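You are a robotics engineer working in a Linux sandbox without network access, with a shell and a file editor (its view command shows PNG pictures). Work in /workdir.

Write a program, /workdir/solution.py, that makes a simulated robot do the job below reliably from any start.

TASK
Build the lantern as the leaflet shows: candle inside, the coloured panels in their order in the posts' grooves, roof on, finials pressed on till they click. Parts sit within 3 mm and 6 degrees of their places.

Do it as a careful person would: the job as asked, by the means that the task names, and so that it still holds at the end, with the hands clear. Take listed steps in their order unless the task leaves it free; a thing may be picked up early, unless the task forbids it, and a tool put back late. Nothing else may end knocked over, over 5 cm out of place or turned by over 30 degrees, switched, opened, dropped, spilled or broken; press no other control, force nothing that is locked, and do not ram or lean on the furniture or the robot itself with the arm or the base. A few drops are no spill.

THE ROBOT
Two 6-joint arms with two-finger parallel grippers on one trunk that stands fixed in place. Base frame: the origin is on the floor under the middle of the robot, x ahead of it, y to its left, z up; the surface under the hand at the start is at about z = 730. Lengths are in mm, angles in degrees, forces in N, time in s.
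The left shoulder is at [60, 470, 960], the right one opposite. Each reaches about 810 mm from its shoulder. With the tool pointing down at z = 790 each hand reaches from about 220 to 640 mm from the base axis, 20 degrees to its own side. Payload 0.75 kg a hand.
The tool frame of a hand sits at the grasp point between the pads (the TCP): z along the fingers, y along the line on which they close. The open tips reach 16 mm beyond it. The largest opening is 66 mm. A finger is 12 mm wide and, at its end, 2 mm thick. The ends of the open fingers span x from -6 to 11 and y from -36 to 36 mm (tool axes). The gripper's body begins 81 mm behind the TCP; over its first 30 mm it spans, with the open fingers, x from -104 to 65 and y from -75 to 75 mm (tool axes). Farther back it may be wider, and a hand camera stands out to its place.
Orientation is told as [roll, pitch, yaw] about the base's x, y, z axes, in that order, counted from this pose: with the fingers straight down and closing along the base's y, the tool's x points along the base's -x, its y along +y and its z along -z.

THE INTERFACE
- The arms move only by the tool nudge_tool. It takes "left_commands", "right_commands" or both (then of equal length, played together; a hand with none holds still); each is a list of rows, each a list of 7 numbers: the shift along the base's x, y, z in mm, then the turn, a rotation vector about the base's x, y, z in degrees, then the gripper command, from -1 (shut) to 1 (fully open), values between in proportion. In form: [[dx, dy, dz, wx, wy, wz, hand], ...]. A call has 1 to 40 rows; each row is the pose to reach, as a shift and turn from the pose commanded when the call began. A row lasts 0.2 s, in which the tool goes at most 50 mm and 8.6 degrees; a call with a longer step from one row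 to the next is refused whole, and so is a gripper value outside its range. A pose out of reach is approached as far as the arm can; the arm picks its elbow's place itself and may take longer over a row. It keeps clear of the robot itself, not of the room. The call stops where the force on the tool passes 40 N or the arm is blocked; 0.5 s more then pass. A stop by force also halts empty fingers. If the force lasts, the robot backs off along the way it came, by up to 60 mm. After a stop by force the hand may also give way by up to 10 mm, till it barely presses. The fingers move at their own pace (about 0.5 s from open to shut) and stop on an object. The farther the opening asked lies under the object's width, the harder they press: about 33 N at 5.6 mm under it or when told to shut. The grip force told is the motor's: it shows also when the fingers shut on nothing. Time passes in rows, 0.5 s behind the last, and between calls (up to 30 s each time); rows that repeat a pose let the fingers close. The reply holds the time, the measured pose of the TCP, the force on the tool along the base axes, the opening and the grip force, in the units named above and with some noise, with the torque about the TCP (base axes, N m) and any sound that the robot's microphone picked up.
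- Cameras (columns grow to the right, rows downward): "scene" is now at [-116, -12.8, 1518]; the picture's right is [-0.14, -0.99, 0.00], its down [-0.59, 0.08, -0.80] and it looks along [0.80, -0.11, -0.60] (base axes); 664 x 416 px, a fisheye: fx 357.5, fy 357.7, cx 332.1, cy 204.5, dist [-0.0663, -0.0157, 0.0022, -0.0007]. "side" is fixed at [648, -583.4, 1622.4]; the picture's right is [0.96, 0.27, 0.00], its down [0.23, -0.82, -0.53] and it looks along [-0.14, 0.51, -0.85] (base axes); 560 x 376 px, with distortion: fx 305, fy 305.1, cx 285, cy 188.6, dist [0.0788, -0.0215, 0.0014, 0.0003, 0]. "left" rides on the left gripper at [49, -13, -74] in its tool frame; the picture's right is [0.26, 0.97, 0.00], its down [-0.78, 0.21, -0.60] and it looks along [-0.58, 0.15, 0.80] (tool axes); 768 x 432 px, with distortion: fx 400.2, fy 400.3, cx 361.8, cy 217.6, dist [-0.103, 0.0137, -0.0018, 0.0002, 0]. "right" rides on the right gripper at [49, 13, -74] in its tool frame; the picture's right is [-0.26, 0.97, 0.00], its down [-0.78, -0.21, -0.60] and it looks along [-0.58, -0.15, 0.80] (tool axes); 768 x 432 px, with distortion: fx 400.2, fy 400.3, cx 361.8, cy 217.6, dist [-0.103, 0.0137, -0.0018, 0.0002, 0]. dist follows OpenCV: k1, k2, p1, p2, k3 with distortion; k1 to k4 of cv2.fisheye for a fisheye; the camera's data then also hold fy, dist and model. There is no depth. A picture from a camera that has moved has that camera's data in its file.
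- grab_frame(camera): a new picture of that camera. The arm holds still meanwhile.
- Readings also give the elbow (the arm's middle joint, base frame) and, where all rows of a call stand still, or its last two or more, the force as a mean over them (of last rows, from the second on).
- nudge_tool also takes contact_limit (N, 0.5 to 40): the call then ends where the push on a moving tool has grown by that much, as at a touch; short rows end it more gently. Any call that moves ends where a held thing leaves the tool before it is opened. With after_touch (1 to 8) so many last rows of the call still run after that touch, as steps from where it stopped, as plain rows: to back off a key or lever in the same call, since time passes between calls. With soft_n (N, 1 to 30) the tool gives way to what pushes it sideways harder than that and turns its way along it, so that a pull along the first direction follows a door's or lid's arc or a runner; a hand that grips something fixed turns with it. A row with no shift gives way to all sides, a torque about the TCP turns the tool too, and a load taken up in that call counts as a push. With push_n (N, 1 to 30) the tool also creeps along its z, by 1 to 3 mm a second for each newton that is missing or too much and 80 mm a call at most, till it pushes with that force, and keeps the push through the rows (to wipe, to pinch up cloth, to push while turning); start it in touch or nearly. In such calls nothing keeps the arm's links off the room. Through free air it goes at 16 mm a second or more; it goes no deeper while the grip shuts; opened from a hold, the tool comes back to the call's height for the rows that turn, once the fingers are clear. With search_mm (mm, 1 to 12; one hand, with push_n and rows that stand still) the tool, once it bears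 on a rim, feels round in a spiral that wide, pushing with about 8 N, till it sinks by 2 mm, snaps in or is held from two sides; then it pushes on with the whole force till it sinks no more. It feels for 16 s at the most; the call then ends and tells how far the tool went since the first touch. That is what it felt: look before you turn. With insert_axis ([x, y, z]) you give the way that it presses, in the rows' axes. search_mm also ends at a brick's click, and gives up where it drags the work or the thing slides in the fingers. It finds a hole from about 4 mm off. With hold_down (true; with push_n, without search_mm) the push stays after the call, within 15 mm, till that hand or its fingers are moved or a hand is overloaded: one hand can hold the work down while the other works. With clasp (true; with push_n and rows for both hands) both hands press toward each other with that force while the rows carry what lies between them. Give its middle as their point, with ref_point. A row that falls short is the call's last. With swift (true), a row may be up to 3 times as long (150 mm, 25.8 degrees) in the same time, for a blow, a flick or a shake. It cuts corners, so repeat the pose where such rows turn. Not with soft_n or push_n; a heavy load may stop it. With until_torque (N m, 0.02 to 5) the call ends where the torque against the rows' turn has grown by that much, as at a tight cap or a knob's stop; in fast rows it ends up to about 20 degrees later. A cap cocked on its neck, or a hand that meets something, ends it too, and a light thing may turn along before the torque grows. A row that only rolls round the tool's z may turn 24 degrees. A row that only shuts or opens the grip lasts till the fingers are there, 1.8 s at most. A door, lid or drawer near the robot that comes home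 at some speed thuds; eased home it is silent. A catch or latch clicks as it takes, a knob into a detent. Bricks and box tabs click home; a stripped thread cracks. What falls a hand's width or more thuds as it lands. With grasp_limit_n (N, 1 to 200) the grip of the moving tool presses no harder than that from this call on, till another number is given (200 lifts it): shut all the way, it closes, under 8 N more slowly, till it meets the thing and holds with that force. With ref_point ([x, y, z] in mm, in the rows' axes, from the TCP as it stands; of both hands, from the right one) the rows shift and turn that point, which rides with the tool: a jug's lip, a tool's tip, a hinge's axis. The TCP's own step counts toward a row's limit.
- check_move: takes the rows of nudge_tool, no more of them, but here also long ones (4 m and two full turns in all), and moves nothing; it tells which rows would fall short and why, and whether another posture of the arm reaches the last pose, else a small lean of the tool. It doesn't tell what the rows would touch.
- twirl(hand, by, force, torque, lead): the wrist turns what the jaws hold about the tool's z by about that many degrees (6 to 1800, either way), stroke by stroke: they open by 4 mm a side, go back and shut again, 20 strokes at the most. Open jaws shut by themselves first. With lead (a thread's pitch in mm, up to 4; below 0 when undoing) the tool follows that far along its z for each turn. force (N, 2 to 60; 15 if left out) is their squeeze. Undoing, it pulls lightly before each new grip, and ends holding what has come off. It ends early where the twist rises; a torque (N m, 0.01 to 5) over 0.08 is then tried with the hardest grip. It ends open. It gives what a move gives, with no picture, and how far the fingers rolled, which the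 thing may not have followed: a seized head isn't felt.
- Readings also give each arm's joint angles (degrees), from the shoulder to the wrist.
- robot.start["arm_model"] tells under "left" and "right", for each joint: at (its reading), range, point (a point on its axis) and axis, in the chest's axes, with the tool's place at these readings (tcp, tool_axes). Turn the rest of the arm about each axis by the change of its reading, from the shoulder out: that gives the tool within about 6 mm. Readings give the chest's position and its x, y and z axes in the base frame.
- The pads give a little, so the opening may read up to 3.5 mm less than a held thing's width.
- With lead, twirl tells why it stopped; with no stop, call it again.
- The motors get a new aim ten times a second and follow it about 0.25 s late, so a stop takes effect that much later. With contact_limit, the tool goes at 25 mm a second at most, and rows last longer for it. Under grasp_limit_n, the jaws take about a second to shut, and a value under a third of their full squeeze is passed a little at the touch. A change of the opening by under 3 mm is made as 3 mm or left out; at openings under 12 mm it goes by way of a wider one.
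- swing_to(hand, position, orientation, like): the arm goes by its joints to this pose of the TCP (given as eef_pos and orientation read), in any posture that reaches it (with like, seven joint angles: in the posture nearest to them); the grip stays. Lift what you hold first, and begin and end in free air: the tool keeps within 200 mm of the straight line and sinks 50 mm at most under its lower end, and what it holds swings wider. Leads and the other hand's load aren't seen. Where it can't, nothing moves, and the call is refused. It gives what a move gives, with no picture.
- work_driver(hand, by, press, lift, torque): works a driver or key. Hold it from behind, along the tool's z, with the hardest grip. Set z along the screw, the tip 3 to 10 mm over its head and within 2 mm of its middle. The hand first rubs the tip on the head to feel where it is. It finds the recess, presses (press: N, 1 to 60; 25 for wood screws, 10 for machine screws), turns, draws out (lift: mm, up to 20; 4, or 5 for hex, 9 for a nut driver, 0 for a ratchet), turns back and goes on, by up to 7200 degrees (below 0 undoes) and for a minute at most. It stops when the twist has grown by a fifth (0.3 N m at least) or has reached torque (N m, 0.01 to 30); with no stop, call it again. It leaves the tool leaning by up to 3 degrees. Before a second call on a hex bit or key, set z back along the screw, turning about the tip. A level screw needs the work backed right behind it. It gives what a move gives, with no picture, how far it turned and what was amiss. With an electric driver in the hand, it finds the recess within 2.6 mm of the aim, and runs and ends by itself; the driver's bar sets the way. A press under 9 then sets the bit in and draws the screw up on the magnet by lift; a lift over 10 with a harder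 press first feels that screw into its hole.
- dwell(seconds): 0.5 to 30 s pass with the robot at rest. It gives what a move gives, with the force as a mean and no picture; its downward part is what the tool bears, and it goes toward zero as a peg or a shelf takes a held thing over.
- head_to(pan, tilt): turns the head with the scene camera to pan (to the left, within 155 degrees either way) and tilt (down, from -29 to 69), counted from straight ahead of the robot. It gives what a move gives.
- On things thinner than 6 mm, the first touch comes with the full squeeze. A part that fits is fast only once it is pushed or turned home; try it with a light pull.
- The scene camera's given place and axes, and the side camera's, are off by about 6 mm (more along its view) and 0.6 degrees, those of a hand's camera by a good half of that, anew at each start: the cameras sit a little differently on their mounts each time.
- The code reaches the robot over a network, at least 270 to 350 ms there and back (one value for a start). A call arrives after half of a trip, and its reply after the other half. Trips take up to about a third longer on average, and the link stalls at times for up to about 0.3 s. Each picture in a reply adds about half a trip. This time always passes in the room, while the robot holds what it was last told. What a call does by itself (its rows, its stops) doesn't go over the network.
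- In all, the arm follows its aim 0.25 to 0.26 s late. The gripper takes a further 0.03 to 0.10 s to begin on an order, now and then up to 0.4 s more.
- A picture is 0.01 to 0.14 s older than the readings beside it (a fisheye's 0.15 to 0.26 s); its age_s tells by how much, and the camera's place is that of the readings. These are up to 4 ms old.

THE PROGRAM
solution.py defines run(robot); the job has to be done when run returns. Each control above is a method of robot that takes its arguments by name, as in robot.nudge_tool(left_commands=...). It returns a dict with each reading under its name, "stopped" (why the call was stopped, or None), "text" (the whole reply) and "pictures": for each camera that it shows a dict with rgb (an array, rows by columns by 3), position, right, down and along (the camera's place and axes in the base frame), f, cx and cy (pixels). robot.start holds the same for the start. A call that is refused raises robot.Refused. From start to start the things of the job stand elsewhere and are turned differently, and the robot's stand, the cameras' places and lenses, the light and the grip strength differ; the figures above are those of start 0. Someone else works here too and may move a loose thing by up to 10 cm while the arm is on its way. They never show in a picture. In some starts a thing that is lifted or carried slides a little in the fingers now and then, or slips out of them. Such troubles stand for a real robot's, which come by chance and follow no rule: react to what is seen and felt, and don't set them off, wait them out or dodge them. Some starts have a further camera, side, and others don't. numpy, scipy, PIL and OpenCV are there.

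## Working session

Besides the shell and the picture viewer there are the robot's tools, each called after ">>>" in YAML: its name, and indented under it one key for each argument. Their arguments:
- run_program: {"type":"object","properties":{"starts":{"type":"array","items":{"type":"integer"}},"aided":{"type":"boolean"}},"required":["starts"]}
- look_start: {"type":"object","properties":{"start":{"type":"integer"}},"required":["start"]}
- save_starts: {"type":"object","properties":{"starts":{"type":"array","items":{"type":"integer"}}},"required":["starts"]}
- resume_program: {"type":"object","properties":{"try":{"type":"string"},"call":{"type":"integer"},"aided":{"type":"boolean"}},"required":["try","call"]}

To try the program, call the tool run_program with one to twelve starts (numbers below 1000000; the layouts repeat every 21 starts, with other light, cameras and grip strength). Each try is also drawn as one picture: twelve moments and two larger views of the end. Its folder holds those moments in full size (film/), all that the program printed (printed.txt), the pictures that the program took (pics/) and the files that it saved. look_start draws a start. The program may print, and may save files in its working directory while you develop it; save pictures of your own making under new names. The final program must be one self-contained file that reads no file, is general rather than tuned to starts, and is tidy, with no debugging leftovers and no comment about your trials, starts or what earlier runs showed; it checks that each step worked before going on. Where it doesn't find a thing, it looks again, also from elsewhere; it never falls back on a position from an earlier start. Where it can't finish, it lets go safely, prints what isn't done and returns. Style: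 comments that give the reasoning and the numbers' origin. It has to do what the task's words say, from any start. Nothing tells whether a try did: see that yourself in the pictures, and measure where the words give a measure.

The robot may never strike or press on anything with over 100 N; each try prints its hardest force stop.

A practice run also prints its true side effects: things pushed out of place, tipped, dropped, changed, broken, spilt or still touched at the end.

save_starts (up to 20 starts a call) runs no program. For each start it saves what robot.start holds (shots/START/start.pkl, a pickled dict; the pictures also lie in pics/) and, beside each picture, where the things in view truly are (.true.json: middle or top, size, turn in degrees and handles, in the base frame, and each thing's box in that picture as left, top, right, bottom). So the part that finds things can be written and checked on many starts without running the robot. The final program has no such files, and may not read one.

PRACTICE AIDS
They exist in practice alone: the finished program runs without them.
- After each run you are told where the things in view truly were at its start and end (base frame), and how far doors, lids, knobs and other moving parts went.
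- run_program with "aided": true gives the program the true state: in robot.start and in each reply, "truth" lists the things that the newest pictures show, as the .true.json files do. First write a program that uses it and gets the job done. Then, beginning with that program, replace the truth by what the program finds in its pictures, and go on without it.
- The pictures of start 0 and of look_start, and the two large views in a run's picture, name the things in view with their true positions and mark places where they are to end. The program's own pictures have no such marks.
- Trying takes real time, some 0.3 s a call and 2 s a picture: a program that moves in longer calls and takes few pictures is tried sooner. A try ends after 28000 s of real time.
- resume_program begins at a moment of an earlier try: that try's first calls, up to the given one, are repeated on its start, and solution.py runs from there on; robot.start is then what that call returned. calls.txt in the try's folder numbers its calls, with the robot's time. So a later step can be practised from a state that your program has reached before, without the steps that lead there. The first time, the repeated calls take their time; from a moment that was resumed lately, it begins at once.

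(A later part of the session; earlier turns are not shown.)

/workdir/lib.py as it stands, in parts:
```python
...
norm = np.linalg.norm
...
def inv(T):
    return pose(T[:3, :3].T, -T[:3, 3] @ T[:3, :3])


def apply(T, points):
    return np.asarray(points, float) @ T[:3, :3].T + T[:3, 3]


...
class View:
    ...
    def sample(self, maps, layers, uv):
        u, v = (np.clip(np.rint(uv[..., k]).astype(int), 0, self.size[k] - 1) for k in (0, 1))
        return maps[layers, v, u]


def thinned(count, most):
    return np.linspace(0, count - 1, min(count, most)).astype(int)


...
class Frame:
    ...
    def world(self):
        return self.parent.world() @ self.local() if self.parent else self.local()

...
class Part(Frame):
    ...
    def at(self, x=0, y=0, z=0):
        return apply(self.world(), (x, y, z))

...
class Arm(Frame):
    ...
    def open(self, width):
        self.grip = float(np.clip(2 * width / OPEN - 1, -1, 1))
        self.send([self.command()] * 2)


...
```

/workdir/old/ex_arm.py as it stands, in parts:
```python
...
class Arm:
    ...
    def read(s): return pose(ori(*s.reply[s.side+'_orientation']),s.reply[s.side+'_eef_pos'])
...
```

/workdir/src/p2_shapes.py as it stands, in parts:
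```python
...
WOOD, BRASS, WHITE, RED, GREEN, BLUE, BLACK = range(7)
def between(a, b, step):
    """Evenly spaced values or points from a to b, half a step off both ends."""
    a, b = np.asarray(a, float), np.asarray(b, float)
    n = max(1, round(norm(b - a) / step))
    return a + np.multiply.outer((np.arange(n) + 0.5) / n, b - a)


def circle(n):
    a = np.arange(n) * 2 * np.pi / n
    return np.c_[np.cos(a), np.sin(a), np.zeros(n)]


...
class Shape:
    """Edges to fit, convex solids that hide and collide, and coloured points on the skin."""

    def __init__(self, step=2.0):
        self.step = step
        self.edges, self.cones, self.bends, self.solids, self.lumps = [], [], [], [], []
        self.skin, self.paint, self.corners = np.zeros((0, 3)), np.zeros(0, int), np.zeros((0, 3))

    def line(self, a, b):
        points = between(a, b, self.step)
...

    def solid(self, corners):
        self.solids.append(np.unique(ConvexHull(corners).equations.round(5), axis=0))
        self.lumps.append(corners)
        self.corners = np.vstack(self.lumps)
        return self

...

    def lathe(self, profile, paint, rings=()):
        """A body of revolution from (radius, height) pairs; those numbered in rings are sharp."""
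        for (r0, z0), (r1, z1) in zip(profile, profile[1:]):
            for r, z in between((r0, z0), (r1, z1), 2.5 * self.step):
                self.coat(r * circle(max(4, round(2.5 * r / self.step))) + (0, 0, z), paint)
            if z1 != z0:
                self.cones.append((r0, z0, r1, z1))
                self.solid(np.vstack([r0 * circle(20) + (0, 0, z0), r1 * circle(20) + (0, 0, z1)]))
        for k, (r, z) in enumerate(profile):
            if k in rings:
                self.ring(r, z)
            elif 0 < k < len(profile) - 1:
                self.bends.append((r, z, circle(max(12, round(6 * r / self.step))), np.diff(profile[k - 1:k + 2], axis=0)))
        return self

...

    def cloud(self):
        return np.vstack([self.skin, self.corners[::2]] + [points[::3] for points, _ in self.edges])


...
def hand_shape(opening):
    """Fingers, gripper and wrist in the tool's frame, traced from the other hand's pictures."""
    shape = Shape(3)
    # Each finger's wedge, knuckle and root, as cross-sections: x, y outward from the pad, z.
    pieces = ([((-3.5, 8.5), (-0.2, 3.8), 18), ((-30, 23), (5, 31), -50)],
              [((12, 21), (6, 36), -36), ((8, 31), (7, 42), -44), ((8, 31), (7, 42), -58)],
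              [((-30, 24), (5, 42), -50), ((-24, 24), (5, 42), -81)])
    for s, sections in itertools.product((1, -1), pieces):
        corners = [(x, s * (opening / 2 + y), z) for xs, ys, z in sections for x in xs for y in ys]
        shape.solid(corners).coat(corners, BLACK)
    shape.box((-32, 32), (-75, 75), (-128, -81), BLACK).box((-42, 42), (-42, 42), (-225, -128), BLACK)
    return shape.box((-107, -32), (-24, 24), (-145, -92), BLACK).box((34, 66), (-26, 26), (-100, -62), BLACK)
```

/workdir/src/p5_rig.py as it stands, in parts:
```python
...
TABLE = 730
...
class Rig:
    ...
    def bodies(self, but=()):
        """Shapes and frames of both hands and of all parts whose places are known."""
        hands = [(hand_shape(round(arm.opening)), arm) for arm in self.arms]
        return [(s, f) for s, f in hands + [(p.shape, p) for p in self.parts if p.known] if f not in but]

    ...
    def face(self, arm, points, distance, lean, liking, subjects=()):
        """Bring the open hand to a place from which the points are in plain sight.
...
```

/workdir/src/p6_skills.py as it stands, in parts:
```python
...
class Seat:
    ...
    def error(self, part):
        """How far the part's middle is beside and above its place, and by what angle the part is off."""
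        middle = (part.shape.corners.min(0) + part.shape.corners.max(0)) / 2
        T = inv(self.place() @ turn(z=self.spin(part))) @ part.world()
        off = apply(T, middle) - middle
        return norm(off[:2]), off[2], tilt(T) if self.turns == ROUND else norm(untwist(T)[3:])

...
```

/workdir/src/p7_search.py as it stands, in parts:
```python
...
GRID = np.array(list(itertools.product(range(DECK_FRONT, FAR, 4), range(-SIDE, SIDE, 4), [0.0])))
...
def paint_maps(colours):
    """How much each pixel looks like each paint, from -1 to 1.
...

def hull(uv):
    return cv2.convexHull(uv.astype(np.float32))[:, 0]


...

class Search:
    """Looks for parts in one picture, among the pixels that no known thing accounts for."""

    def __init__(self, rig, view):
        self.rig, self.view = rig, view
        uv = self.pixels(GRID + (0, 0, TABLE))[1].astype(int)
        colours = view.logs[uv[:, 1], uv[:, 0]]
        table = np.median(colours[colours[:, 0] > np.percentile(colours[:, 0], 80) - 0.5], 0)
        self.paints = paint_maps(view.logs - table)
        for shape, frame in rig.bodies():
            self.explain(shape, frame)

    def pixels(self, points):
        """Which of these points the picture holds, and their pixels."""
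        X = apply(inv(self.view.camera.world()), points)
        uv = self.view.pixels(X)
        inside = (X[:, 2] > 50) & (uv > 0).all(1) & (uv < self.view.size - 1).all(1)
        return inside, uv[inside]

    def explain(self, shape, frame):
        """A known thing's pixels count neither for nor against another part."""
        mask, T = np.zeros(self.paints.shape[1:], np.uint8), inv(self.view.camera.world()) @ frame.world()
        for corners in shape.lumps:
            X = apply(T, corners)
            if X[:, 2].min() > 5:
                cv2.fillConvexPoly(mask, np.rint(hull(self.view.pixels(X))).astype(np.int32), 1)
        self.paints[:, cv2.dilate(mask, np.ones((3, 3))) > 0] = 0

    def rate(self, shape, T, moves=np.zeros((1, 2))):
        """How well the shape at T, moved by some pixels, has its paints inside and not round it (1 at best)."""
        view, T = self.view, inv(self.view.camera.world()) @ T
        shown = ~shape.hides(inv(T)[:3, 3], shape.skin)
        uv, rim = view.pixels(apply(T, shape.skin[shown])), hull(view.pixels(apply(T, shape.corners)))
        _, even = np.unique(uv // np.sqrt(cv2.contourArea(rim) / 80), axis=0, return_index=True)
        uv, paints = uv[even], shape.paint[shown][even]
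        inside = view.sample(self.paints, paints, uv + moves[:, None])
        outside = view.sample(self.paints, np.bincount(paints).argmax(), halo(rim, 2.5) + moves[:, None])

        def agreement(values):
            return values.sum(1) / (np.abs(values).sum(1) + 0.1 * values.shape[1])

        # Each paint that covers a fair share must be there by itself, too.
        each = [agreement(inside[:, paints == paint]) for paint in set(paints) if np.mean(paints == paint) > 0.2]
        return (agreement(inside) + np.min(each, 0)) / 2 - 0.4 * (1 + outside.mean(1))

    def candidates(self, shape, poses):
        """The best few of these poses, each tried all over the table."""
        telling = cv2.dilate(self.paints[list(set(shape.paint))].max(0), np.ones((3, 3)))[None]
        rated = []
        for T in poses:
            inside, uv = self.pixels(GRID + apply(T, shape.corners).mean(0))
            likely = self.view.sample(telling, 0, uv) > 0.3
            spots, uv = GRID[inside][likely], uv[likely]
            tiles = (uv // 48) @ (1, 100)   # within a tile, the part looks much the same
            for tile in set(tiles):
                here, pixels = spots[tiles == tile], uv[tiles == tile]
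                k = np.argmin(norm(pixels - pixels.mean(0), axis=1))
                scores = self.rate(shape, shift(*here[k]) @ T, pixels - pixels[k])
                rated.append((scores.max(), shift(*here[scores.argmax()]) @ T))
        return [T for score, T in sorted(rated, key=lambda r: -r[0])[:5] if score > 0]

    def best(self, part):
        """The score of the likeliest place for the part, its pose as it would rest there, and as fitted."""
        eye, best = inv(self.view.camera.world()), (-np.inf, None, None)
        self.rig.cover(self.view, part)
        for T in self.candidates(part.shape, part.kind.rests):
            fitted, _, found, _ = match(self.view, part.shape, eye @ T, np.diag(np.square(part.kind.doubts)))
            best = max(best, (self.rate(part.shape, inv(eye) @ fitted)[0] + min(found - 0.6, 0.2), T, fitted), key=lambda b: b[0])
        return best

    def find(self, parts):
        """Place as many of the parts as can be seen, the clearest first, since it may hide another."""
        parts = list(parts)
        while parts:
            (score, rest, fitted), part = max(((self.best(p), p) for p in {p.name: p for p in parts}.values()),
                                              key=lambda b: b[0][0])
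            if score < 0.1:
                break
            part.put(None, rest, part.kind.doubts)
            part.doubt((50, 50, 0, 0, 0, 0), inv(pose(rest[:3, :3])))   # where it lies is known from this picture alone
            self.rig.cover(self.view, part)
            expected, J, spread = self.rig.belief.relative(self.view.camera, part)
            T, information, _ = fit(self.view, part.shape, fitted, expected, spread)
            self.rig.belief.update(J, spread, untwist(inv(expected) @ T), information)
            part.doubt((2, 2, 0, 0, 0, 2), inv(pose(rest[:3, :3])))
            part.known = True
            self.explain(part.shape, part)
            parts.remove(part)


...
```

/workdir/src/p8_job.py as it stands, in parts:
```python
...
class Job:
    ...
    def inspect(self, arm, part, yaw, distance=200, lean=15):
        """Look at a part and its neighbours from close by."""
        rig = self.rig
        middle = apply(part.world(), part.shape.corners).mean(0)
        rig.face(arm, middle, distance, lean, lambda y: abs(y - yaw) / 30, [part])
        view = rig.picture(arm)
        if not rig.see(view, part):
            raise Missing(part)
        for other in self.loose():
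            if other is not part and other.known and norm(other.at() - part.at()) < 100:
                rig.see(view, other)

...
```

```bash
cd /workdir && python3 - <<'E'
s=open('src/p7_search.py').read()
a=s.index('def hull('); b=s.index('    def candidates(')
s=s[:a]+'''class Search:
    """Looks for parts in one picture, among the pixels that no known thing accounts for."""

    def __init__(self, rig, view):
        self.rig, self.view, self.eye = rig, view, inv(view.camera.world())
        inside, uv = self.pixels(GRID + (0, 0, TABLE))
        colours = view.logs[uv[:, 1].astype(int), uv[:, 0].astype(int)]
        table = np.median(colours[colours[:, 0] > np.percentile(colours[:, 0], 80) - 0.5], 0)
        self.paints = paint_maps(view.logs - table)
        for shape, frame in rig.bodies():
            self.explain(shape, frame)
        # The table is the convex patch of its colour; doors and walls beyond it look like parts.
        bare = cv2.erode((np.abs(view.logs - table) < (0.35, 0.09, 0.09)).all(2).astype(np.uint8), np.ones((5, 5)))
        edge = ConvexHull(GRID[inside][view.sample(bare[None], 0, uv) > 0, :2]).equations
        self.spots = GRID[(GRID[:, :2] @ edge[:, :2].T + edge[:, 2]).max(1) < 10]

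    def pixels(self, points):
        """Which of these points the picture holds, and their pixels."""
        X = apply(self.eye, points)
        uv = self.view.pixels(X)
        inside = (X[:, 2] > 50) & (uv > 0).all(1) & (uv < self.view.size - 1).all(1)
        return inside, uv[inside]

    def render(self, shape, T):
        """A picture of the shape at T that holds 1 + its paint, and 0 beside it."""
        picture = np.zeros(self.paints.shape[1:], np.uint8)
        lumps = [(apply(self.eye @ T, corners), paint) for corners, paint in shape.lumps]
        for X, paint in sorted(lumps, key=lambda lump: -norm(lump[0].mean(0))):
            if X[:, 2].min() > 5:
                rim = cv2.convexHull(np.rint(16 * self.view.pixels(X)).astype(np.int32))
                cv2.fillConvexPoly(picture, rim, 1 + paint, shift=4)
        return picture

    def explain(self, shape, frame):
        """A known thing's pixels count neither for nor against another part."""
        self.paints[:, self.render(shape, frame.world()) > 0] = 0

    def rate(self, shape, T, moves=np.zeros((1, 2))):
        """How well the shape at T, moved by some pixels, has its paints inside and not round it (1 at best)."""
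        picture = self.render(shape, T)
        near, far = (cv2.dilate(picture, np.ones((size, size))) > 0 for size in (3, 7))
        inside, halo = (cv2.findNonZero(mask.astype(np.uint8))[:, 0] for mask in (picture, far & ~near))
        inside, halo = inside[thinned(len(inside), 150)], halo[thinned(len(halo), 50)]
        paints = picture[inside[:, 1], inside[:, 0]] - 1
        inside = self.view.sample(self.paints, paints, inside + moves[:, None])
        halo = self.view.sample(self.paints, np.bincount(paints).argmax(), halo + moves[:, None])

        def agreement(values):
            return values.sum(1) / (np.abs(values).sum(1) + 0.1 * values.shape[1])

        # Each paint that covers a fair share must be there by itself, too.
        each = [agreement(inside[:, paints == paint]) for paint in set(paints) if np.mean(paints == paint) > 0.15]
        return (agreement(inside) + np.min(each, 0)) / 2 - 0.4 * (1 + halo.mean(1))

'''+s[b:]
s=s.replace("telling = cv2.dilate(self.paints[list(set(shape.paint))].max(0), np.ones((3, 3)))[None]","telling = cv2.dilate(self.paints[[paint for _, paint in shape.lumps]].max(0), np.ones((3, 3)))[None]")
s=s.replace("self.pixels(GRID + apply(T, shape.corners).mean(0))","self.pixels(self.spots + apply(T, shape.middle()))").replace("spots, uv = GRID[inside][likely]","spots, uv = self.spots[inside][likely]")
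s=s.replace("eye, best = inv(self.view.camera.world()), (-np.inf, None, None)","eye, best = self.eye, (-np.inf, None, None)")
s=s.replace("            part.known = True\n","            part.known, self.eye = True, inv(self.view.camera.world())\n")
open('src/p7_search.py','w').write(s)
def sub(fn,a,b,n=1):
    s=open(fn).read(); assert s.count(a)>=1,(fn,a); open(fn,'w').write(s.replace(a,b) if n==0 else s.replace(a,b,n))
f='src/p2_shapes.py'
sub(f,'"""Edges to fit, convex solids that hide and collide, and coloured points on the skin."""','"""Edges to fit, and painted convex lumps that hide and collide, with points on their skin."""')
sub(f,"self.skin, self.paint, self.corners = np.zeros((0, 3)), np.zeros(0, int), np.zeros((0, 3))","self.skin, self.corners = np.zeros((0, 3)), np.zeros((0, 3))")
s=open(f).read(); a=s.index('    def solid('); b=s.index('    def lathe(')
s=s[:a]+'''    def solid(self, corners, paint):
        self.solids.append(np.unique(ConvexHull(corners).equations.round(5), axis=0))
        self.lumps.append((corners, paint))
        self.corners = np.vstack([self.corners, corners])
        return self

    def coat(self, points):
        self.skin = np.vstack([self.skin, points])

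    def box(self, xs, ys, zs, paint):
        spans = xs, ys, zs
        for k in range(3):
            rows = [span if j == k else between(*span, 4 * self.step) for j, span in enumerate(spans)]
            self.coat(list(itertools.product(*rows)))
        return self.solid(list(itertools.product(*spans)), paint)

'''+s[b:]
open(f,'w').write(s)
sub(f,"+ (0, 0, z), paint)","+ (0, 0, z))")
sub(f,"r1 * circle(20) + (0, 0, z1)]))","r1 * circle(20) + (0, 0, z1)]), paint)")
sub(f,"shape.solid(corners).coat(corners, BLACK)","shape.solid(corners, BLACK).coat(corners)")
sub(f,"    def cloud(self):","    def middle(self):\n        return (self.corners.min(0) + self.corners.max(0)) / 2\n\n    def cloud(self):")
sub('src/p6_skills.py',"        middle = (part.shape.corners.min(0) + part.shape.corners.max(0)) / 2\n","        middle = part.shape.middle()\n")
sub('src/p8_job.py',"""        middle = apply(part.world(), part.shape.corners).mean(0)
        rig.face(arm, middle,""","""        rig.face(arm, part.at(*part.shape.middle()),""")
E
./build.sh x5.py; (python3 det_test.py 0 2 > v/t0.txt 2>&1 &  python3 det_test.py 1 2 > v/t1.txt 2>&1; wait); cat v/t0.txt v/t1.txt | tail -20
```

```text
_start1 13s miss ['red panel', 'green panel', 'blue panel', 'yellow panel'] off [ -1. -11.  -2.] worst post [10.  1.  0.  0.] yaw 5 roo 28/-99 bas 107/-99 red 3/-39 gre 0/-79 blu 0/-34 yel 0/12 pos 63/-99 hol 103/38 can 74/13 fin 72/-48
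_start5 18s miss ['red panel', 'green panel'] off [ 3.  6. -2.] worst post [9. 6. 0. 0.] yaw 3 roo 58/-99 bas 106/-99 red -33/26 gre -33/-99 blu 56/-99 yel 27/-99 pos 59/-12 hol 103/-99 can 93/-35 fin 65/-99
_start7 16s miss ['red panel', 'green panel'] off [-2. -3. -2.] worst holder [-8. -4.  6. -0.] yaw 4 roo 64/-99 bas 110/-99 red -13/-99 gre -13/-99 blu 59/-99 yel 35/-99 pos 70/-17 hol 89/-99 can 80/1 fin 81/-99
start10 19s miss ['green panel'] off [-8. 10. -2.] worst red panel [  8.  -1.  -1. -25.] yaw 25 roo 68/-99 bas 110/-99 red 47/-4 gre -8/-4 blu 72/-4 yel 35/-4 pos 62/-5 hol 96/-99 can 67/37 fin 72/-99
start12 17s miss ['red panel', 'green panel'] off [-5. -6. -2.] worst holder [-0. -1.  6. -0.] yaw 3 roo 70/-99 bas 107/-99 red -57/-99 gre -57/-99 blu 66/-99 yel 29/-99 pos 67/-25 hol 99/-99 can 69/0 fin 82/-99
start15 18s miss ['red panel', 'green panel'] off [-3. -3. -2.] worst holder [-5. -2.  8. -0.] yaw 5 roo 60/-99 bas 105/-99 red -19/-29 gre -19/-29 blu 45/-29 yel 33/-29 pos 64/-3 hol 104/-99 can 80/-18 fin 70/-99
start17 19s miss ['green panel'] off [-11.   7.  -2.] worst candle [-14. 261.   0.   0.] yaw 12 roo 69/-99 bas 108/-99 red 36/11 gre -1/11 blu 35/11 yel 33/0 pos 69/-16 hol 93/-99 can 45/24 fin 69/-99
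start19 20s miss ['red panel', 'green panel'] off [-7.  2. -2.] worst post [10.  4.  0. -0.] yaw 3 roo 66/-99 bas 104/-99 red -20/-40 gre -20/-40 blu 47/-40 yel 21/-40 pos 61/-26 hol 81/-99 can 17/-4 fin 58/-99
_start4 20s miss ['green panel'] off [ 4. 12. -2.] worst red panel [ 50. 431.  -0. -75.] yaw 75 roo 65/-99 bas 108/-99 red 17/39 gre -30/-59 blu 76/-59 yel 28/-59 pos 66/25 hol 81/-99 can 33/24 fin 87/-99
_start6 20s miss [] off [-2.  5. -2.] worst holder [-3. -1.  9.  0.] yaw 8 roo 59/-99 bas 106/-99 red 36/-99 gre 38/-99 blu 56/-99 yel 28/-99 pos 68/11 hol 77/-99 can 79/-3 fin 71/-99
_start8 16s miss ['red panel', 'green panel'] off [ 4. -7. -2.] worst post [ 9.  0. -0.  0.] yaw 3 roo 66/-99 bas 104/-99 red -84/26 gre -84/-99 blu 58/-99 yel 18/-97 pos 61/-58 hol 97/-99 can 79/25 fin 76/-99
start11 18s miss ['green panel'] off [-1.  5. -2.] worst post [11.  5.  0. -0.] yaw 5 roo 55/-99 bas 99/-99 red 39/-99 gre -70/-99 blu 64/-99 yel 31/-99 pos 56/-28 hol 96/-99 can 86/-99 fin 65/-99
start13 18s miss ['red panel', 'green panel'] off [-9.  4. -2.] worst candle [ -1. 298.   1.   0.] yaw 2 roo 66/-99 bas 100/-99 red -7/-36 gre -7/-99 blu 50/-99 yel 26/-99 pos 58/-19 hol 93/-99 can 38/-99 fin 56/-99
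start16 18s miss ['red panel', 'green panel'] off [-9.  2. -2.] worst holder [-10.  -4.   6.  -0.] yaw 4 roo 50/-99 bas 84/-99 red -6/-77 gre -6/-77 blu 64/-77 yel 13/-77 pos 64/-7 hol 78/-99 can 71/37 fin 66/-99
start18 16s miss ['red panel', 'green panel'] off [-10. -13.  -2.] worst yellow panel [-6.  4.  0.  1.] yaw 7 roo 63/-99 bas 103/-99 red -29/17 gre -29/-5 blu 49/-5 yel 22/-5 pos 59/-5 hol 83/-99 can 29/-24 fin 69/-99
_start9 21s miss [] off [ 2. 11. -2.] worst green panel [ 13.  -7.   0. -32.] yaw 32 roo 57/-99 bas 109/-99 red 38/-14 gre 12/-14 blu 71/-14 yel 36/-14 pos 59/-10 hol 98/-99 can 34/30 fin 65/-99
```

```bash
cd /workdir && wc -l src/*.py dev.py x5.py det_test.py && cat build.sh && cat src/p1_geometry.py src/p2_shapes.py
```

```text
  155 src/p1_geometry.py
  219 src/p2_shapes.py
  174 src/p3_vision.py
  223 src/p4_belief.py
  182 src/p5_rig.py
  298 src/p6_skills.py
  128 src/p7_search.py
  200 src/p8_job.py
  115 dev.py
   23 x5.py
   33 det_test.py
 1750 total
#!/bin/bash
# build.sh [main.py]: with a main file a development build, else the final one
cd /workdir; if [ -n "$1" ]; then cat src/p*.py dev.py $1 > solution.py; else cat src/p*.py > solution.py; fi
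python3 -c "import solution" && (cat src/p*.py dev.py > lib.py)
import functools
import itertools

import cv2
import numpy as np
from scipy.linalg import block_diag
from scipy.optimize import linear_sum_assignment
from scipy.spatial import ConvexHull
from scipy.spatial.transform import Rotation


class Trouble(Exception):
    """A step did not work; the text says what was noticed."""


class Missing(Trouble):
    def __init__(self, part):
        super().__init__(f"the {part.name} is not where it was")
        self.part = part


# ---------------------------------------------------------------------------
# Poses: 4 x 4 matrices in mm. Six-vectors hold a shift and a rotation vector.
# ---------------------------------------------------------------------------

DEG = np.pi / 180
norm = np.linalg.norm


def pose(R=None, p=(0, 0, 0)):
    T = np.eye(4)
    T[:3, 3] = p
    if R is not None:
        T[:3, :3] = R
    return T


def shift(x=0, y=0, z=0):
    return pose(None, (x, y, z))


def turn(x=0, y=0, z=0):
    return pose(cv2.Rodrigues(np.array([x, y, z], float) * DEG)[0])


def inv(T):
    return pose(T[:3, :3].T, -T[:3, 3] @ T[:3, :3])


def apply(T, points):
    return np.asarray(points, float) @ T[:3, :3].T + T[:3, 3]


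def rotvec(R):
    w = np.array([R[2, 1] - R[1, 2], R[0, 2] - R[2, 0], R[1, 0] - R[0, 1]]) / 2
    sin, cos = norm(w), (np.trace(R) - 1) / 2
    if cos < -0.9:
        return Rotation.from_matrix(R).as_rotvec(degrees=True)
    return w * np.arctan2(sin, cos) / max(sin, 1e-12) / DEG


def twist(x):
    T = turn(*x[3:6])
    T[:3, 3] = x[:3]
    return T


def untwist(T):
    return np.concatenate([T[:3, 3], rotvec(T[:3, :3])])


def moved(T, d):
    """T shifted along, and turned in place about, the robot's axes."""
    return pose(turn(*d[3:6])[:3, :3] @ T[:3, :3], T[:3, 3] + d[:3])


def offset(A, B):
    """The d for which moved(A, d) is B."""
    return np.concatenate([B[:3, 3] - A[:3, 3], rotvec(B[:3, :3] @ A[:3, :3].T)])


def unit(v):
    return np.asarray(v, float) / (norm(v) + 1e-12)


def heading(v):
    return np.arctan2(v[1], v[0]) / DEG


def tilt(T):
    return np.arccos(np.clip(T[2, 2], -1, 1)) / DEG


DOWN = np.diag([-1.0, 1, -1, 1])


def hand_pose(p, yaw, lean=0):
    """Fingers down at p, turned by yaw, their tips leaning away from the hand's camera."""
    return shift(*p) @ turn(z=yaw) @ turn(y=-lean) @ DOWN


# ---------------------------------------------------------------------------
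# Kinematics. The lengths and ranges are those of robot.start["arm_model"].
# ---------------------------------------------------------------------------

UPPER_ARM, FOREARM, HAND = np.array([59.55, 0, 300]), 300, 200
REACH = 596   # shoulder to wrist; 606 stretched, where small moves cost large joint turns
# Some degrees inside the joints' ranges, and off the straight wrist's singularity. The upper arm
# leans back by 26 degrees at most: nothing is known of the room behind and beside the shoulders.
JOINT_LOW, JOINT_HIGH = np.array([-165, -26, 10, -130, 12, -165]), np.array([165, 66, 170, 130, 120, 165])


def shoulder(sign):
    return np.array([60, 470 * sign, 960.0])


def wrist(T):
    return T[:3, 3] - HAND * T[:3, 2]


def forward(q, sign):
    """The tool's pose at joint angles q, and the joints' places and axes."""
    R, p, places, axes = np.eye(3), shoulder(sign), [], []
    links = (0, 0, 0), UPPER_ARM, (0, 0, FOREARM), (0, 0, 0), (0, 0, HAND), (0, 0, 0)
    for angle, rolls, link in zip(q, (1, 0, 0, 1, 0, 1), links):
        axis = np.array([0, 0, -sign] if rolls else [0, 1, 0], float)
        places.append(p)
        axes.append(R @ axis)
        R = R @ cv2.Rodrigues(axis * angle * DEG)[0]
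        p = p + R @ link
    return pose(R, p), np.array(places), np.array(axes)


def jacobian(q, sign, point=None):
    """Shift of a point that rides with the tool, and the tool's turn, per degree of each joint."""
    T, places, axes = forward(q, sign)
    return np.vstack([np.cross(axes, (T[:3, 3] if point is None else point) - places).T * DEG, axes.T])


def inverse(T, sign):
    """Joint angles for a tool pose, elbow up; beyond reach, those of the stretched arm."""
    w = wrist(T) - shoulder(sign)
    upper, crank = norm(UPPER_ARM), np.arctan2(UPPER_ARM[0], UPPER_ARM[2])
    bend = np.arccos(np.clip((w @ w - upper ** 2 - FOREARM ** 2) / (2 * upper * FOREARM), -1, 1))
    lift = np.arctan2(norm(w[:2]), w[2]) - np.arctan2(FOREARM * np.sin(bend), upper + FOREARM * np.cos(bend))
    M = (turn(z=heading(w)) @ turn(y=(lift + bend) / DEG))[:3, :3].T @ T[:3, :3]
    return np.array([-sign * heading(w), (lift - crank) / DEG, (bend + crank) / DEG,
                     -sign * heading(M[:, 2]), tilt(M), -sign * heading((-M[2, 0], M[2, 1]))])


def reachable(T, sign, spare=0):
    q = inverse(T, sign)
    return norm(wrist(T) - shoulder(sign)) < REACH - spare and np.all((JOINT_LOW < q) & (q < JOINT_HIGH))


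# ---------------------------------------------------------------------------
# Shapes. Sizes come from fitting these models to close pictures of the parts.
# ---------------------------------------------------------------------------

WOOD, BRASS, WHITE, RED, GREEN, BLUE, BLACK = range(7)


def between(a, b, step):
    """Evenly spaced values or points from a to b, half a step off both ends."""
    a, b = np.asarray(a, float), np.asarray(b, float)
    n = max(1, round(norm(b - a) / step))
    return a + np.multiply.outer((np.arange(n) + 0.5) / n, b - a)


def circle(n):
    a = np.arange(n) * 2 * np.pi / n
    return np.c_[np.cos(a), np.sin(a), np.zeros(n)]


def square(half, x=0, y=0):
    return [(x - half, y - half), (x + half, y - half), (x + half, y + half), (x - half, y + half)]


class Shape:
    """Edges to fit, and painted convex lumps that hide and collide, with points on their skin."""

    def __init__(self, step=2.0):
        self.step = step
        self.edges, self.cones, self.bends, self.solids, self.lumps = [], [], [], [], []
        self.skin, self.corners = np.zeros((0, 3)), np.zeros((0, 3))

    def line(self, a, b):
        points = between(a, b, self.step)
        self.edges.append((points, np.tile(unit(np.subtract(b, a)), (len(points), 1))))
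        return self

    def loop(self, outline, z):
        for a, b in zip(outline, outline[1:] + outline[:1]):
            self.line((*a, z), (*b, z))
        return self

    def prism(self, outline, z0, z1):
        for corner in outline:
            self.line((*corner, z0), (*corner, z1))
        return self.loop(outline, z0).loop(outline, z1)

    def ring(self, r, z, x=0, y=0):
        for arc in np.split(circle(4 * max(3, round(1.5 * r / self.step))), 4):
            self.edges.append((r * arc + (x, y, z), np.cross((0, 0, 1), arc)))
        return self

    def solid(self, corners, paint):
        self.solids.append(np.unique(ConvexHull(corners).equations.round(5), axis=0))
        self.lumps.append((corners, paint))
        self.corners = np.vstack([self.corners, corners])
        return self

    def coat(self, points):
        self.skin = np.vstack([self.skin, points])

    def box(self, xs, ys, zs, paint):
        spans = xs, ys, zs
        for k in range(3):
            rows = [span if j == k else between(*span, 4 * self.step) for j, span in enumerate(spans)]
            self.coat(list(itertools.product(*rows)))
        return self.solid(list(itertools.product(*spans)), paint)

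    def lathe(self, profile, paint, rings=()):
        """A body of revolution from (radius, height) pairs; those numbered in rings are sharp."""
        for (r0, z0), (r1, z1) in zip(profile, profile[1:]):
            for r, z in between((r0, z0), (r1, z1), 2.5 * self.step):
                self.coat(r * circle(max(4, round(2.5 * r / self.step))) + (0, 0, z))
            if z1 != z0:
                self.cones.append((r0, z0, r1, z1))
                self.solid(np.vstack([r0 * circle(20) + (0, 0, z0), r1 * circle(20) + (0, 0, z1)]), paint)
        for k, (r, z) in enumerate(profile):
            if k in rings:
                self.ring(r, z)
            elif 0 < k < len(profile) - 1:
                self.bends.append((r, z, circle(max(12, round(6 * r / self.step))), np.diff(profile[k - 1:k + 2], axis=0)))
        return self

    def outline(self, eye):
        """Points on the edges and on the round bodies' contours as seen from eye,
        with their directions and the number of the edge that each belongs to."""
        edges = list(self.edges)
        for r0, z0, r1, z1 in self.cones:
            cos = (r0 + (r1 - r0) * (eye[2] - z0) / (z1 - z0)) / (norm(eye[:2]) + 1e-9)
            for side in (1, -1) if abs(cos) < 1 else ():
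                a = heading(eye) * DEG + side * np.arccos(cos)
                ends = [np.array([r * np.cos(a), r * np.sin(a), z]) for r, z in ((r0, z0), (r1, z1))]
                points = between(*ends, self.step)
                edges.append((points, np.tile(unit(ends[1] - ends[0]), (len(points), 1))))
        for r, z, round_, slopes in self.bends:
            # The contour runs along a bend where one of its two sides faces the eye and the other doesn't.
            below, above = (dz * (round_ @ eye - r) - dr * (eye[2] - z) for dr, dz in slopes)
            edges += [(r * arc + (0, 0, z), np.cross((0, 0, 1), arc)) for arc in np.array_split(round_[below * above < 0], 2)]
        points, directions = zip(*edges)
        return np.vstack(points), np.vstack(directions), np.repeat(np.arange(len(edges)), [len(p) for p in points])

    def hides(self, eye, points):
        """Whether the line from each point to the eye passes through a solid."""
        out, rays = np.zeros(len(points), bool), eye - points
        for planes in self.solids:
            if (planes[:, :3] @ eye + planes[:, 3]).max() < 0:
                continue   # the camera's own housing
            slope = rays @ planes[:, :3].T
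            # The solids are shrunk a little, so that they don't hide their own edges.
            t = -(points @ planes[:, :3].T + planes[:, 3] + 0.15) / np.where(slope == 0, 1e-9, slope)
            out |= np.where(slope < 0, t, 0).max(1, initial=0) < np.where(slope >= 0, t, 1).min(1, initial=1)
        return out

    def distance(self, points, far=60):
        """How far the nearest of the points lies outside the solids (a lower bound, far at most)."""
        near = points[((points > self.corners.min(0) - far) & (points < self.corners.max(0) + far)).all(1)]
        return min((near @ s[:, :3].T + s[:, 3]).max(1).min(initial=far) for s in self.solids)

    def middle(self):
        return (self.corners.min(0) + self.corners.max(0)) / 2

    def cloud(self):
        return np.vstack([self.skin, self.corners[::2]] + [points[::3] for points, _ in self.edges])


BASE_TOP = 22         # the base's upper face above its underside
PITCH = 50            # sockets, pins and the roof's holes lie this far from the middle, both ways
HOLDER_TOP = 30.7
TENON = 13            # a post's tenon; the post's frame sits at its shoulder
POST_TOP = 114.2      # the shoulder to the face that bears the roof
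PIN_TOP = 133.6
PANEL_HALF, PANEL_TOP = 45, 113
ROOF_PLATE = 8


def base_shape():
    shape = Shape(3).prism(square(73.8), 0.9, 7.9).prism(square(66.85), 7.9, BASE_TOP).ring(14, BASE_TOP)
    shape.box((-73.8, 73.8), (-73.8, 73.8), (0.9, 7.9), WOOD).box((-66.85, 66.85), (-66.85, 66.85), (7.9, BASE_TOP), WOOD)
    shape.step = 2
    for x, y in square(PITCH):
        shape.loop(square(5.6, x, y), BASE_TOP)
    return shape


def holder_shape():
    shape = Shape(2).lathe([(11.7, 0), (13, 4), (13, 17.6)], BRASS, [0])
    return shape.lathe([(24, 17.6), (24, HOLDER_TOP), (0, HOLDER_TOP)], BRASS, [0, 1]).ring(21.3, HOLDER_TOP)


def candle_shape():
    shape = Shape(2).lathe([(19, 0), (19, 18), (6, 18)], WHITE, [0, 1])
    return shape.lathe([(2.4, 18), (4.5, 24.4), (0.7, 36)], BRASS)


def post_shape():
    """Its two grooves face +x and +y."""
    g, d = 3, 4
    shape = Shape(2.5).prism([(-9, -9), (9, -9), (9, -g), (d, -g), (d, g), (9, g), (9, 9),
                              (g, 9), (g, d), (-g, d), (-g, 9), (-9, 9)], 0, POST_TOP)
    for xs, ys in ((-9, d), (-9, d)), ((-9, 9), (-9, -g)), ((-9, -g), (-9, 9)), ((g, 9), (g, 9)):
        shape.box(xs, ys, (0, POST_TOP), WOOD)
    shape.step = 1.5
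    shape.prism(square(4.9), -TENON, 0).box((-4.9, 4.9), (-4.9, 4.9), (-TENON, 0), WOOD)
    shape.step = 1
    return shape.lathe([(3, POST_TOP), (3, PIN_TOP - 4), (1.4, PIN_TOP)], BRASS, [0, 2])


def panel_shape(paint):
    """Its width runs along x."""
    w, frame = PANEL_HALF, 11
    shape = Shape(2.5).prism([(-w, -2), (w, -2), (w, 2), (-w, 2)], 0, PANEL_TOP)
    for xs, zs, colour in (((-w, frame - w), (0, PANEL_TOP), WOOD), ((w - frame, w), (0, PANEL_TOP), WOOD),
                           ((-w, w), (PANEL_TOP - frame, PANEL_TOP), WOOD), ((-w, w), (0, frame), WOOD),
                           ((frame - w, w - frame), (frame, PANEL_TOP - frame), paint)):
        shape.box(xs, (-2, 2), zs, colour)
    for y in -2, 2:
        pane = [(frame - w, y, frame), (w - frame, y, frame), (w - frame, y, PANEL_TOP - frame), (frame - w, y, PANEL_TOP - frame)]
        for a, b in zip(pane, pane[1:] + pane[:1]):
            shape.line(a, b)
    return shape


def roof_shape():
    shape = Shape(3).prism(square(69), 0, ROOF_PLATE).box((-69, 69), (-69, 69), (0, ROOF_PLATE), WOOD)
    shape.lathe([(33.7, ROOF_PLATE), (36.7, 17), (27.5, 31), (18, 40), (7.2, 45), (7.2, 48)], BRASS, [0])
    shape.step = 1.5
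    for x, y in square(PITCH):
        shape.ring(4, ROOF_PLATE, x, y).ring(4, 0, x, y)
    return shape.lathe([(11, 48), (11, 59.5), (0, 59.5)], BRASS, [0, 1])


def finial_shape():
    return Shape(1.3).lathe([(7.8, 0), (7.8, 10), (9, 16), (7, 20.3), (2.3, 25.4), (1, 31)], BRASS, [0])


def finger_edges(opening):
    """The edges of both fingers that their own camera sees, in the tool's frame."""
    shape = Shape(1.2)
    for s in 1, -1:
        y = s * (opening / 2 + 0.4)
        shape.line((7.5, y, 17), (-2.5, y, 17)).line((-2.5, y, 17), (-14.7, y + s * 3.25, -19))
        shape.line((7.5, y + s * 2.5, 17), (12.2, y + s * 11.3, -5))
    return shape


@functools.lru_cache(None)
def hand_shape(opening):
    """Fingers, gripper and wrist in the tool's frame, traced from the other hand's pictures."""
    shape = Shape(3)
    # Each finger's wedge, knuckle and root, as cross-sections: x, y outward from the pad, z.
    pieces = ([((-3.5, 8.5), (-0.2, 3.8), 18), ((-30, 23), (5, 31), -50)],
              [((12, 21), (6, 36), -36), ((8, 31), (7, 42), -44), ((8, 31), (7, 42), -58)],
              [((-30, 24), (5, 42), -50), ((-24, 24), (5, 42), -81)])
    for s, sections in itertools.product((1, -1), pieces):
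        corners = [(x, s * (opening / 2 + y), z) for xs, ys, z in sections for x in xs for y in ys]
        shape.solid(corners, BLACK).coat(corners)
    shape.box((-32, 32), (-75, 75), (-128, -81), BLACK).box((-42, 42), (-42, 42), (-225, -128), BLACK)
    return shape.box((-107, -32), (-24, 24), (-145, -92), BLACK).box((34, 66), (-26, 26), (-100, -62), BLACK)
```

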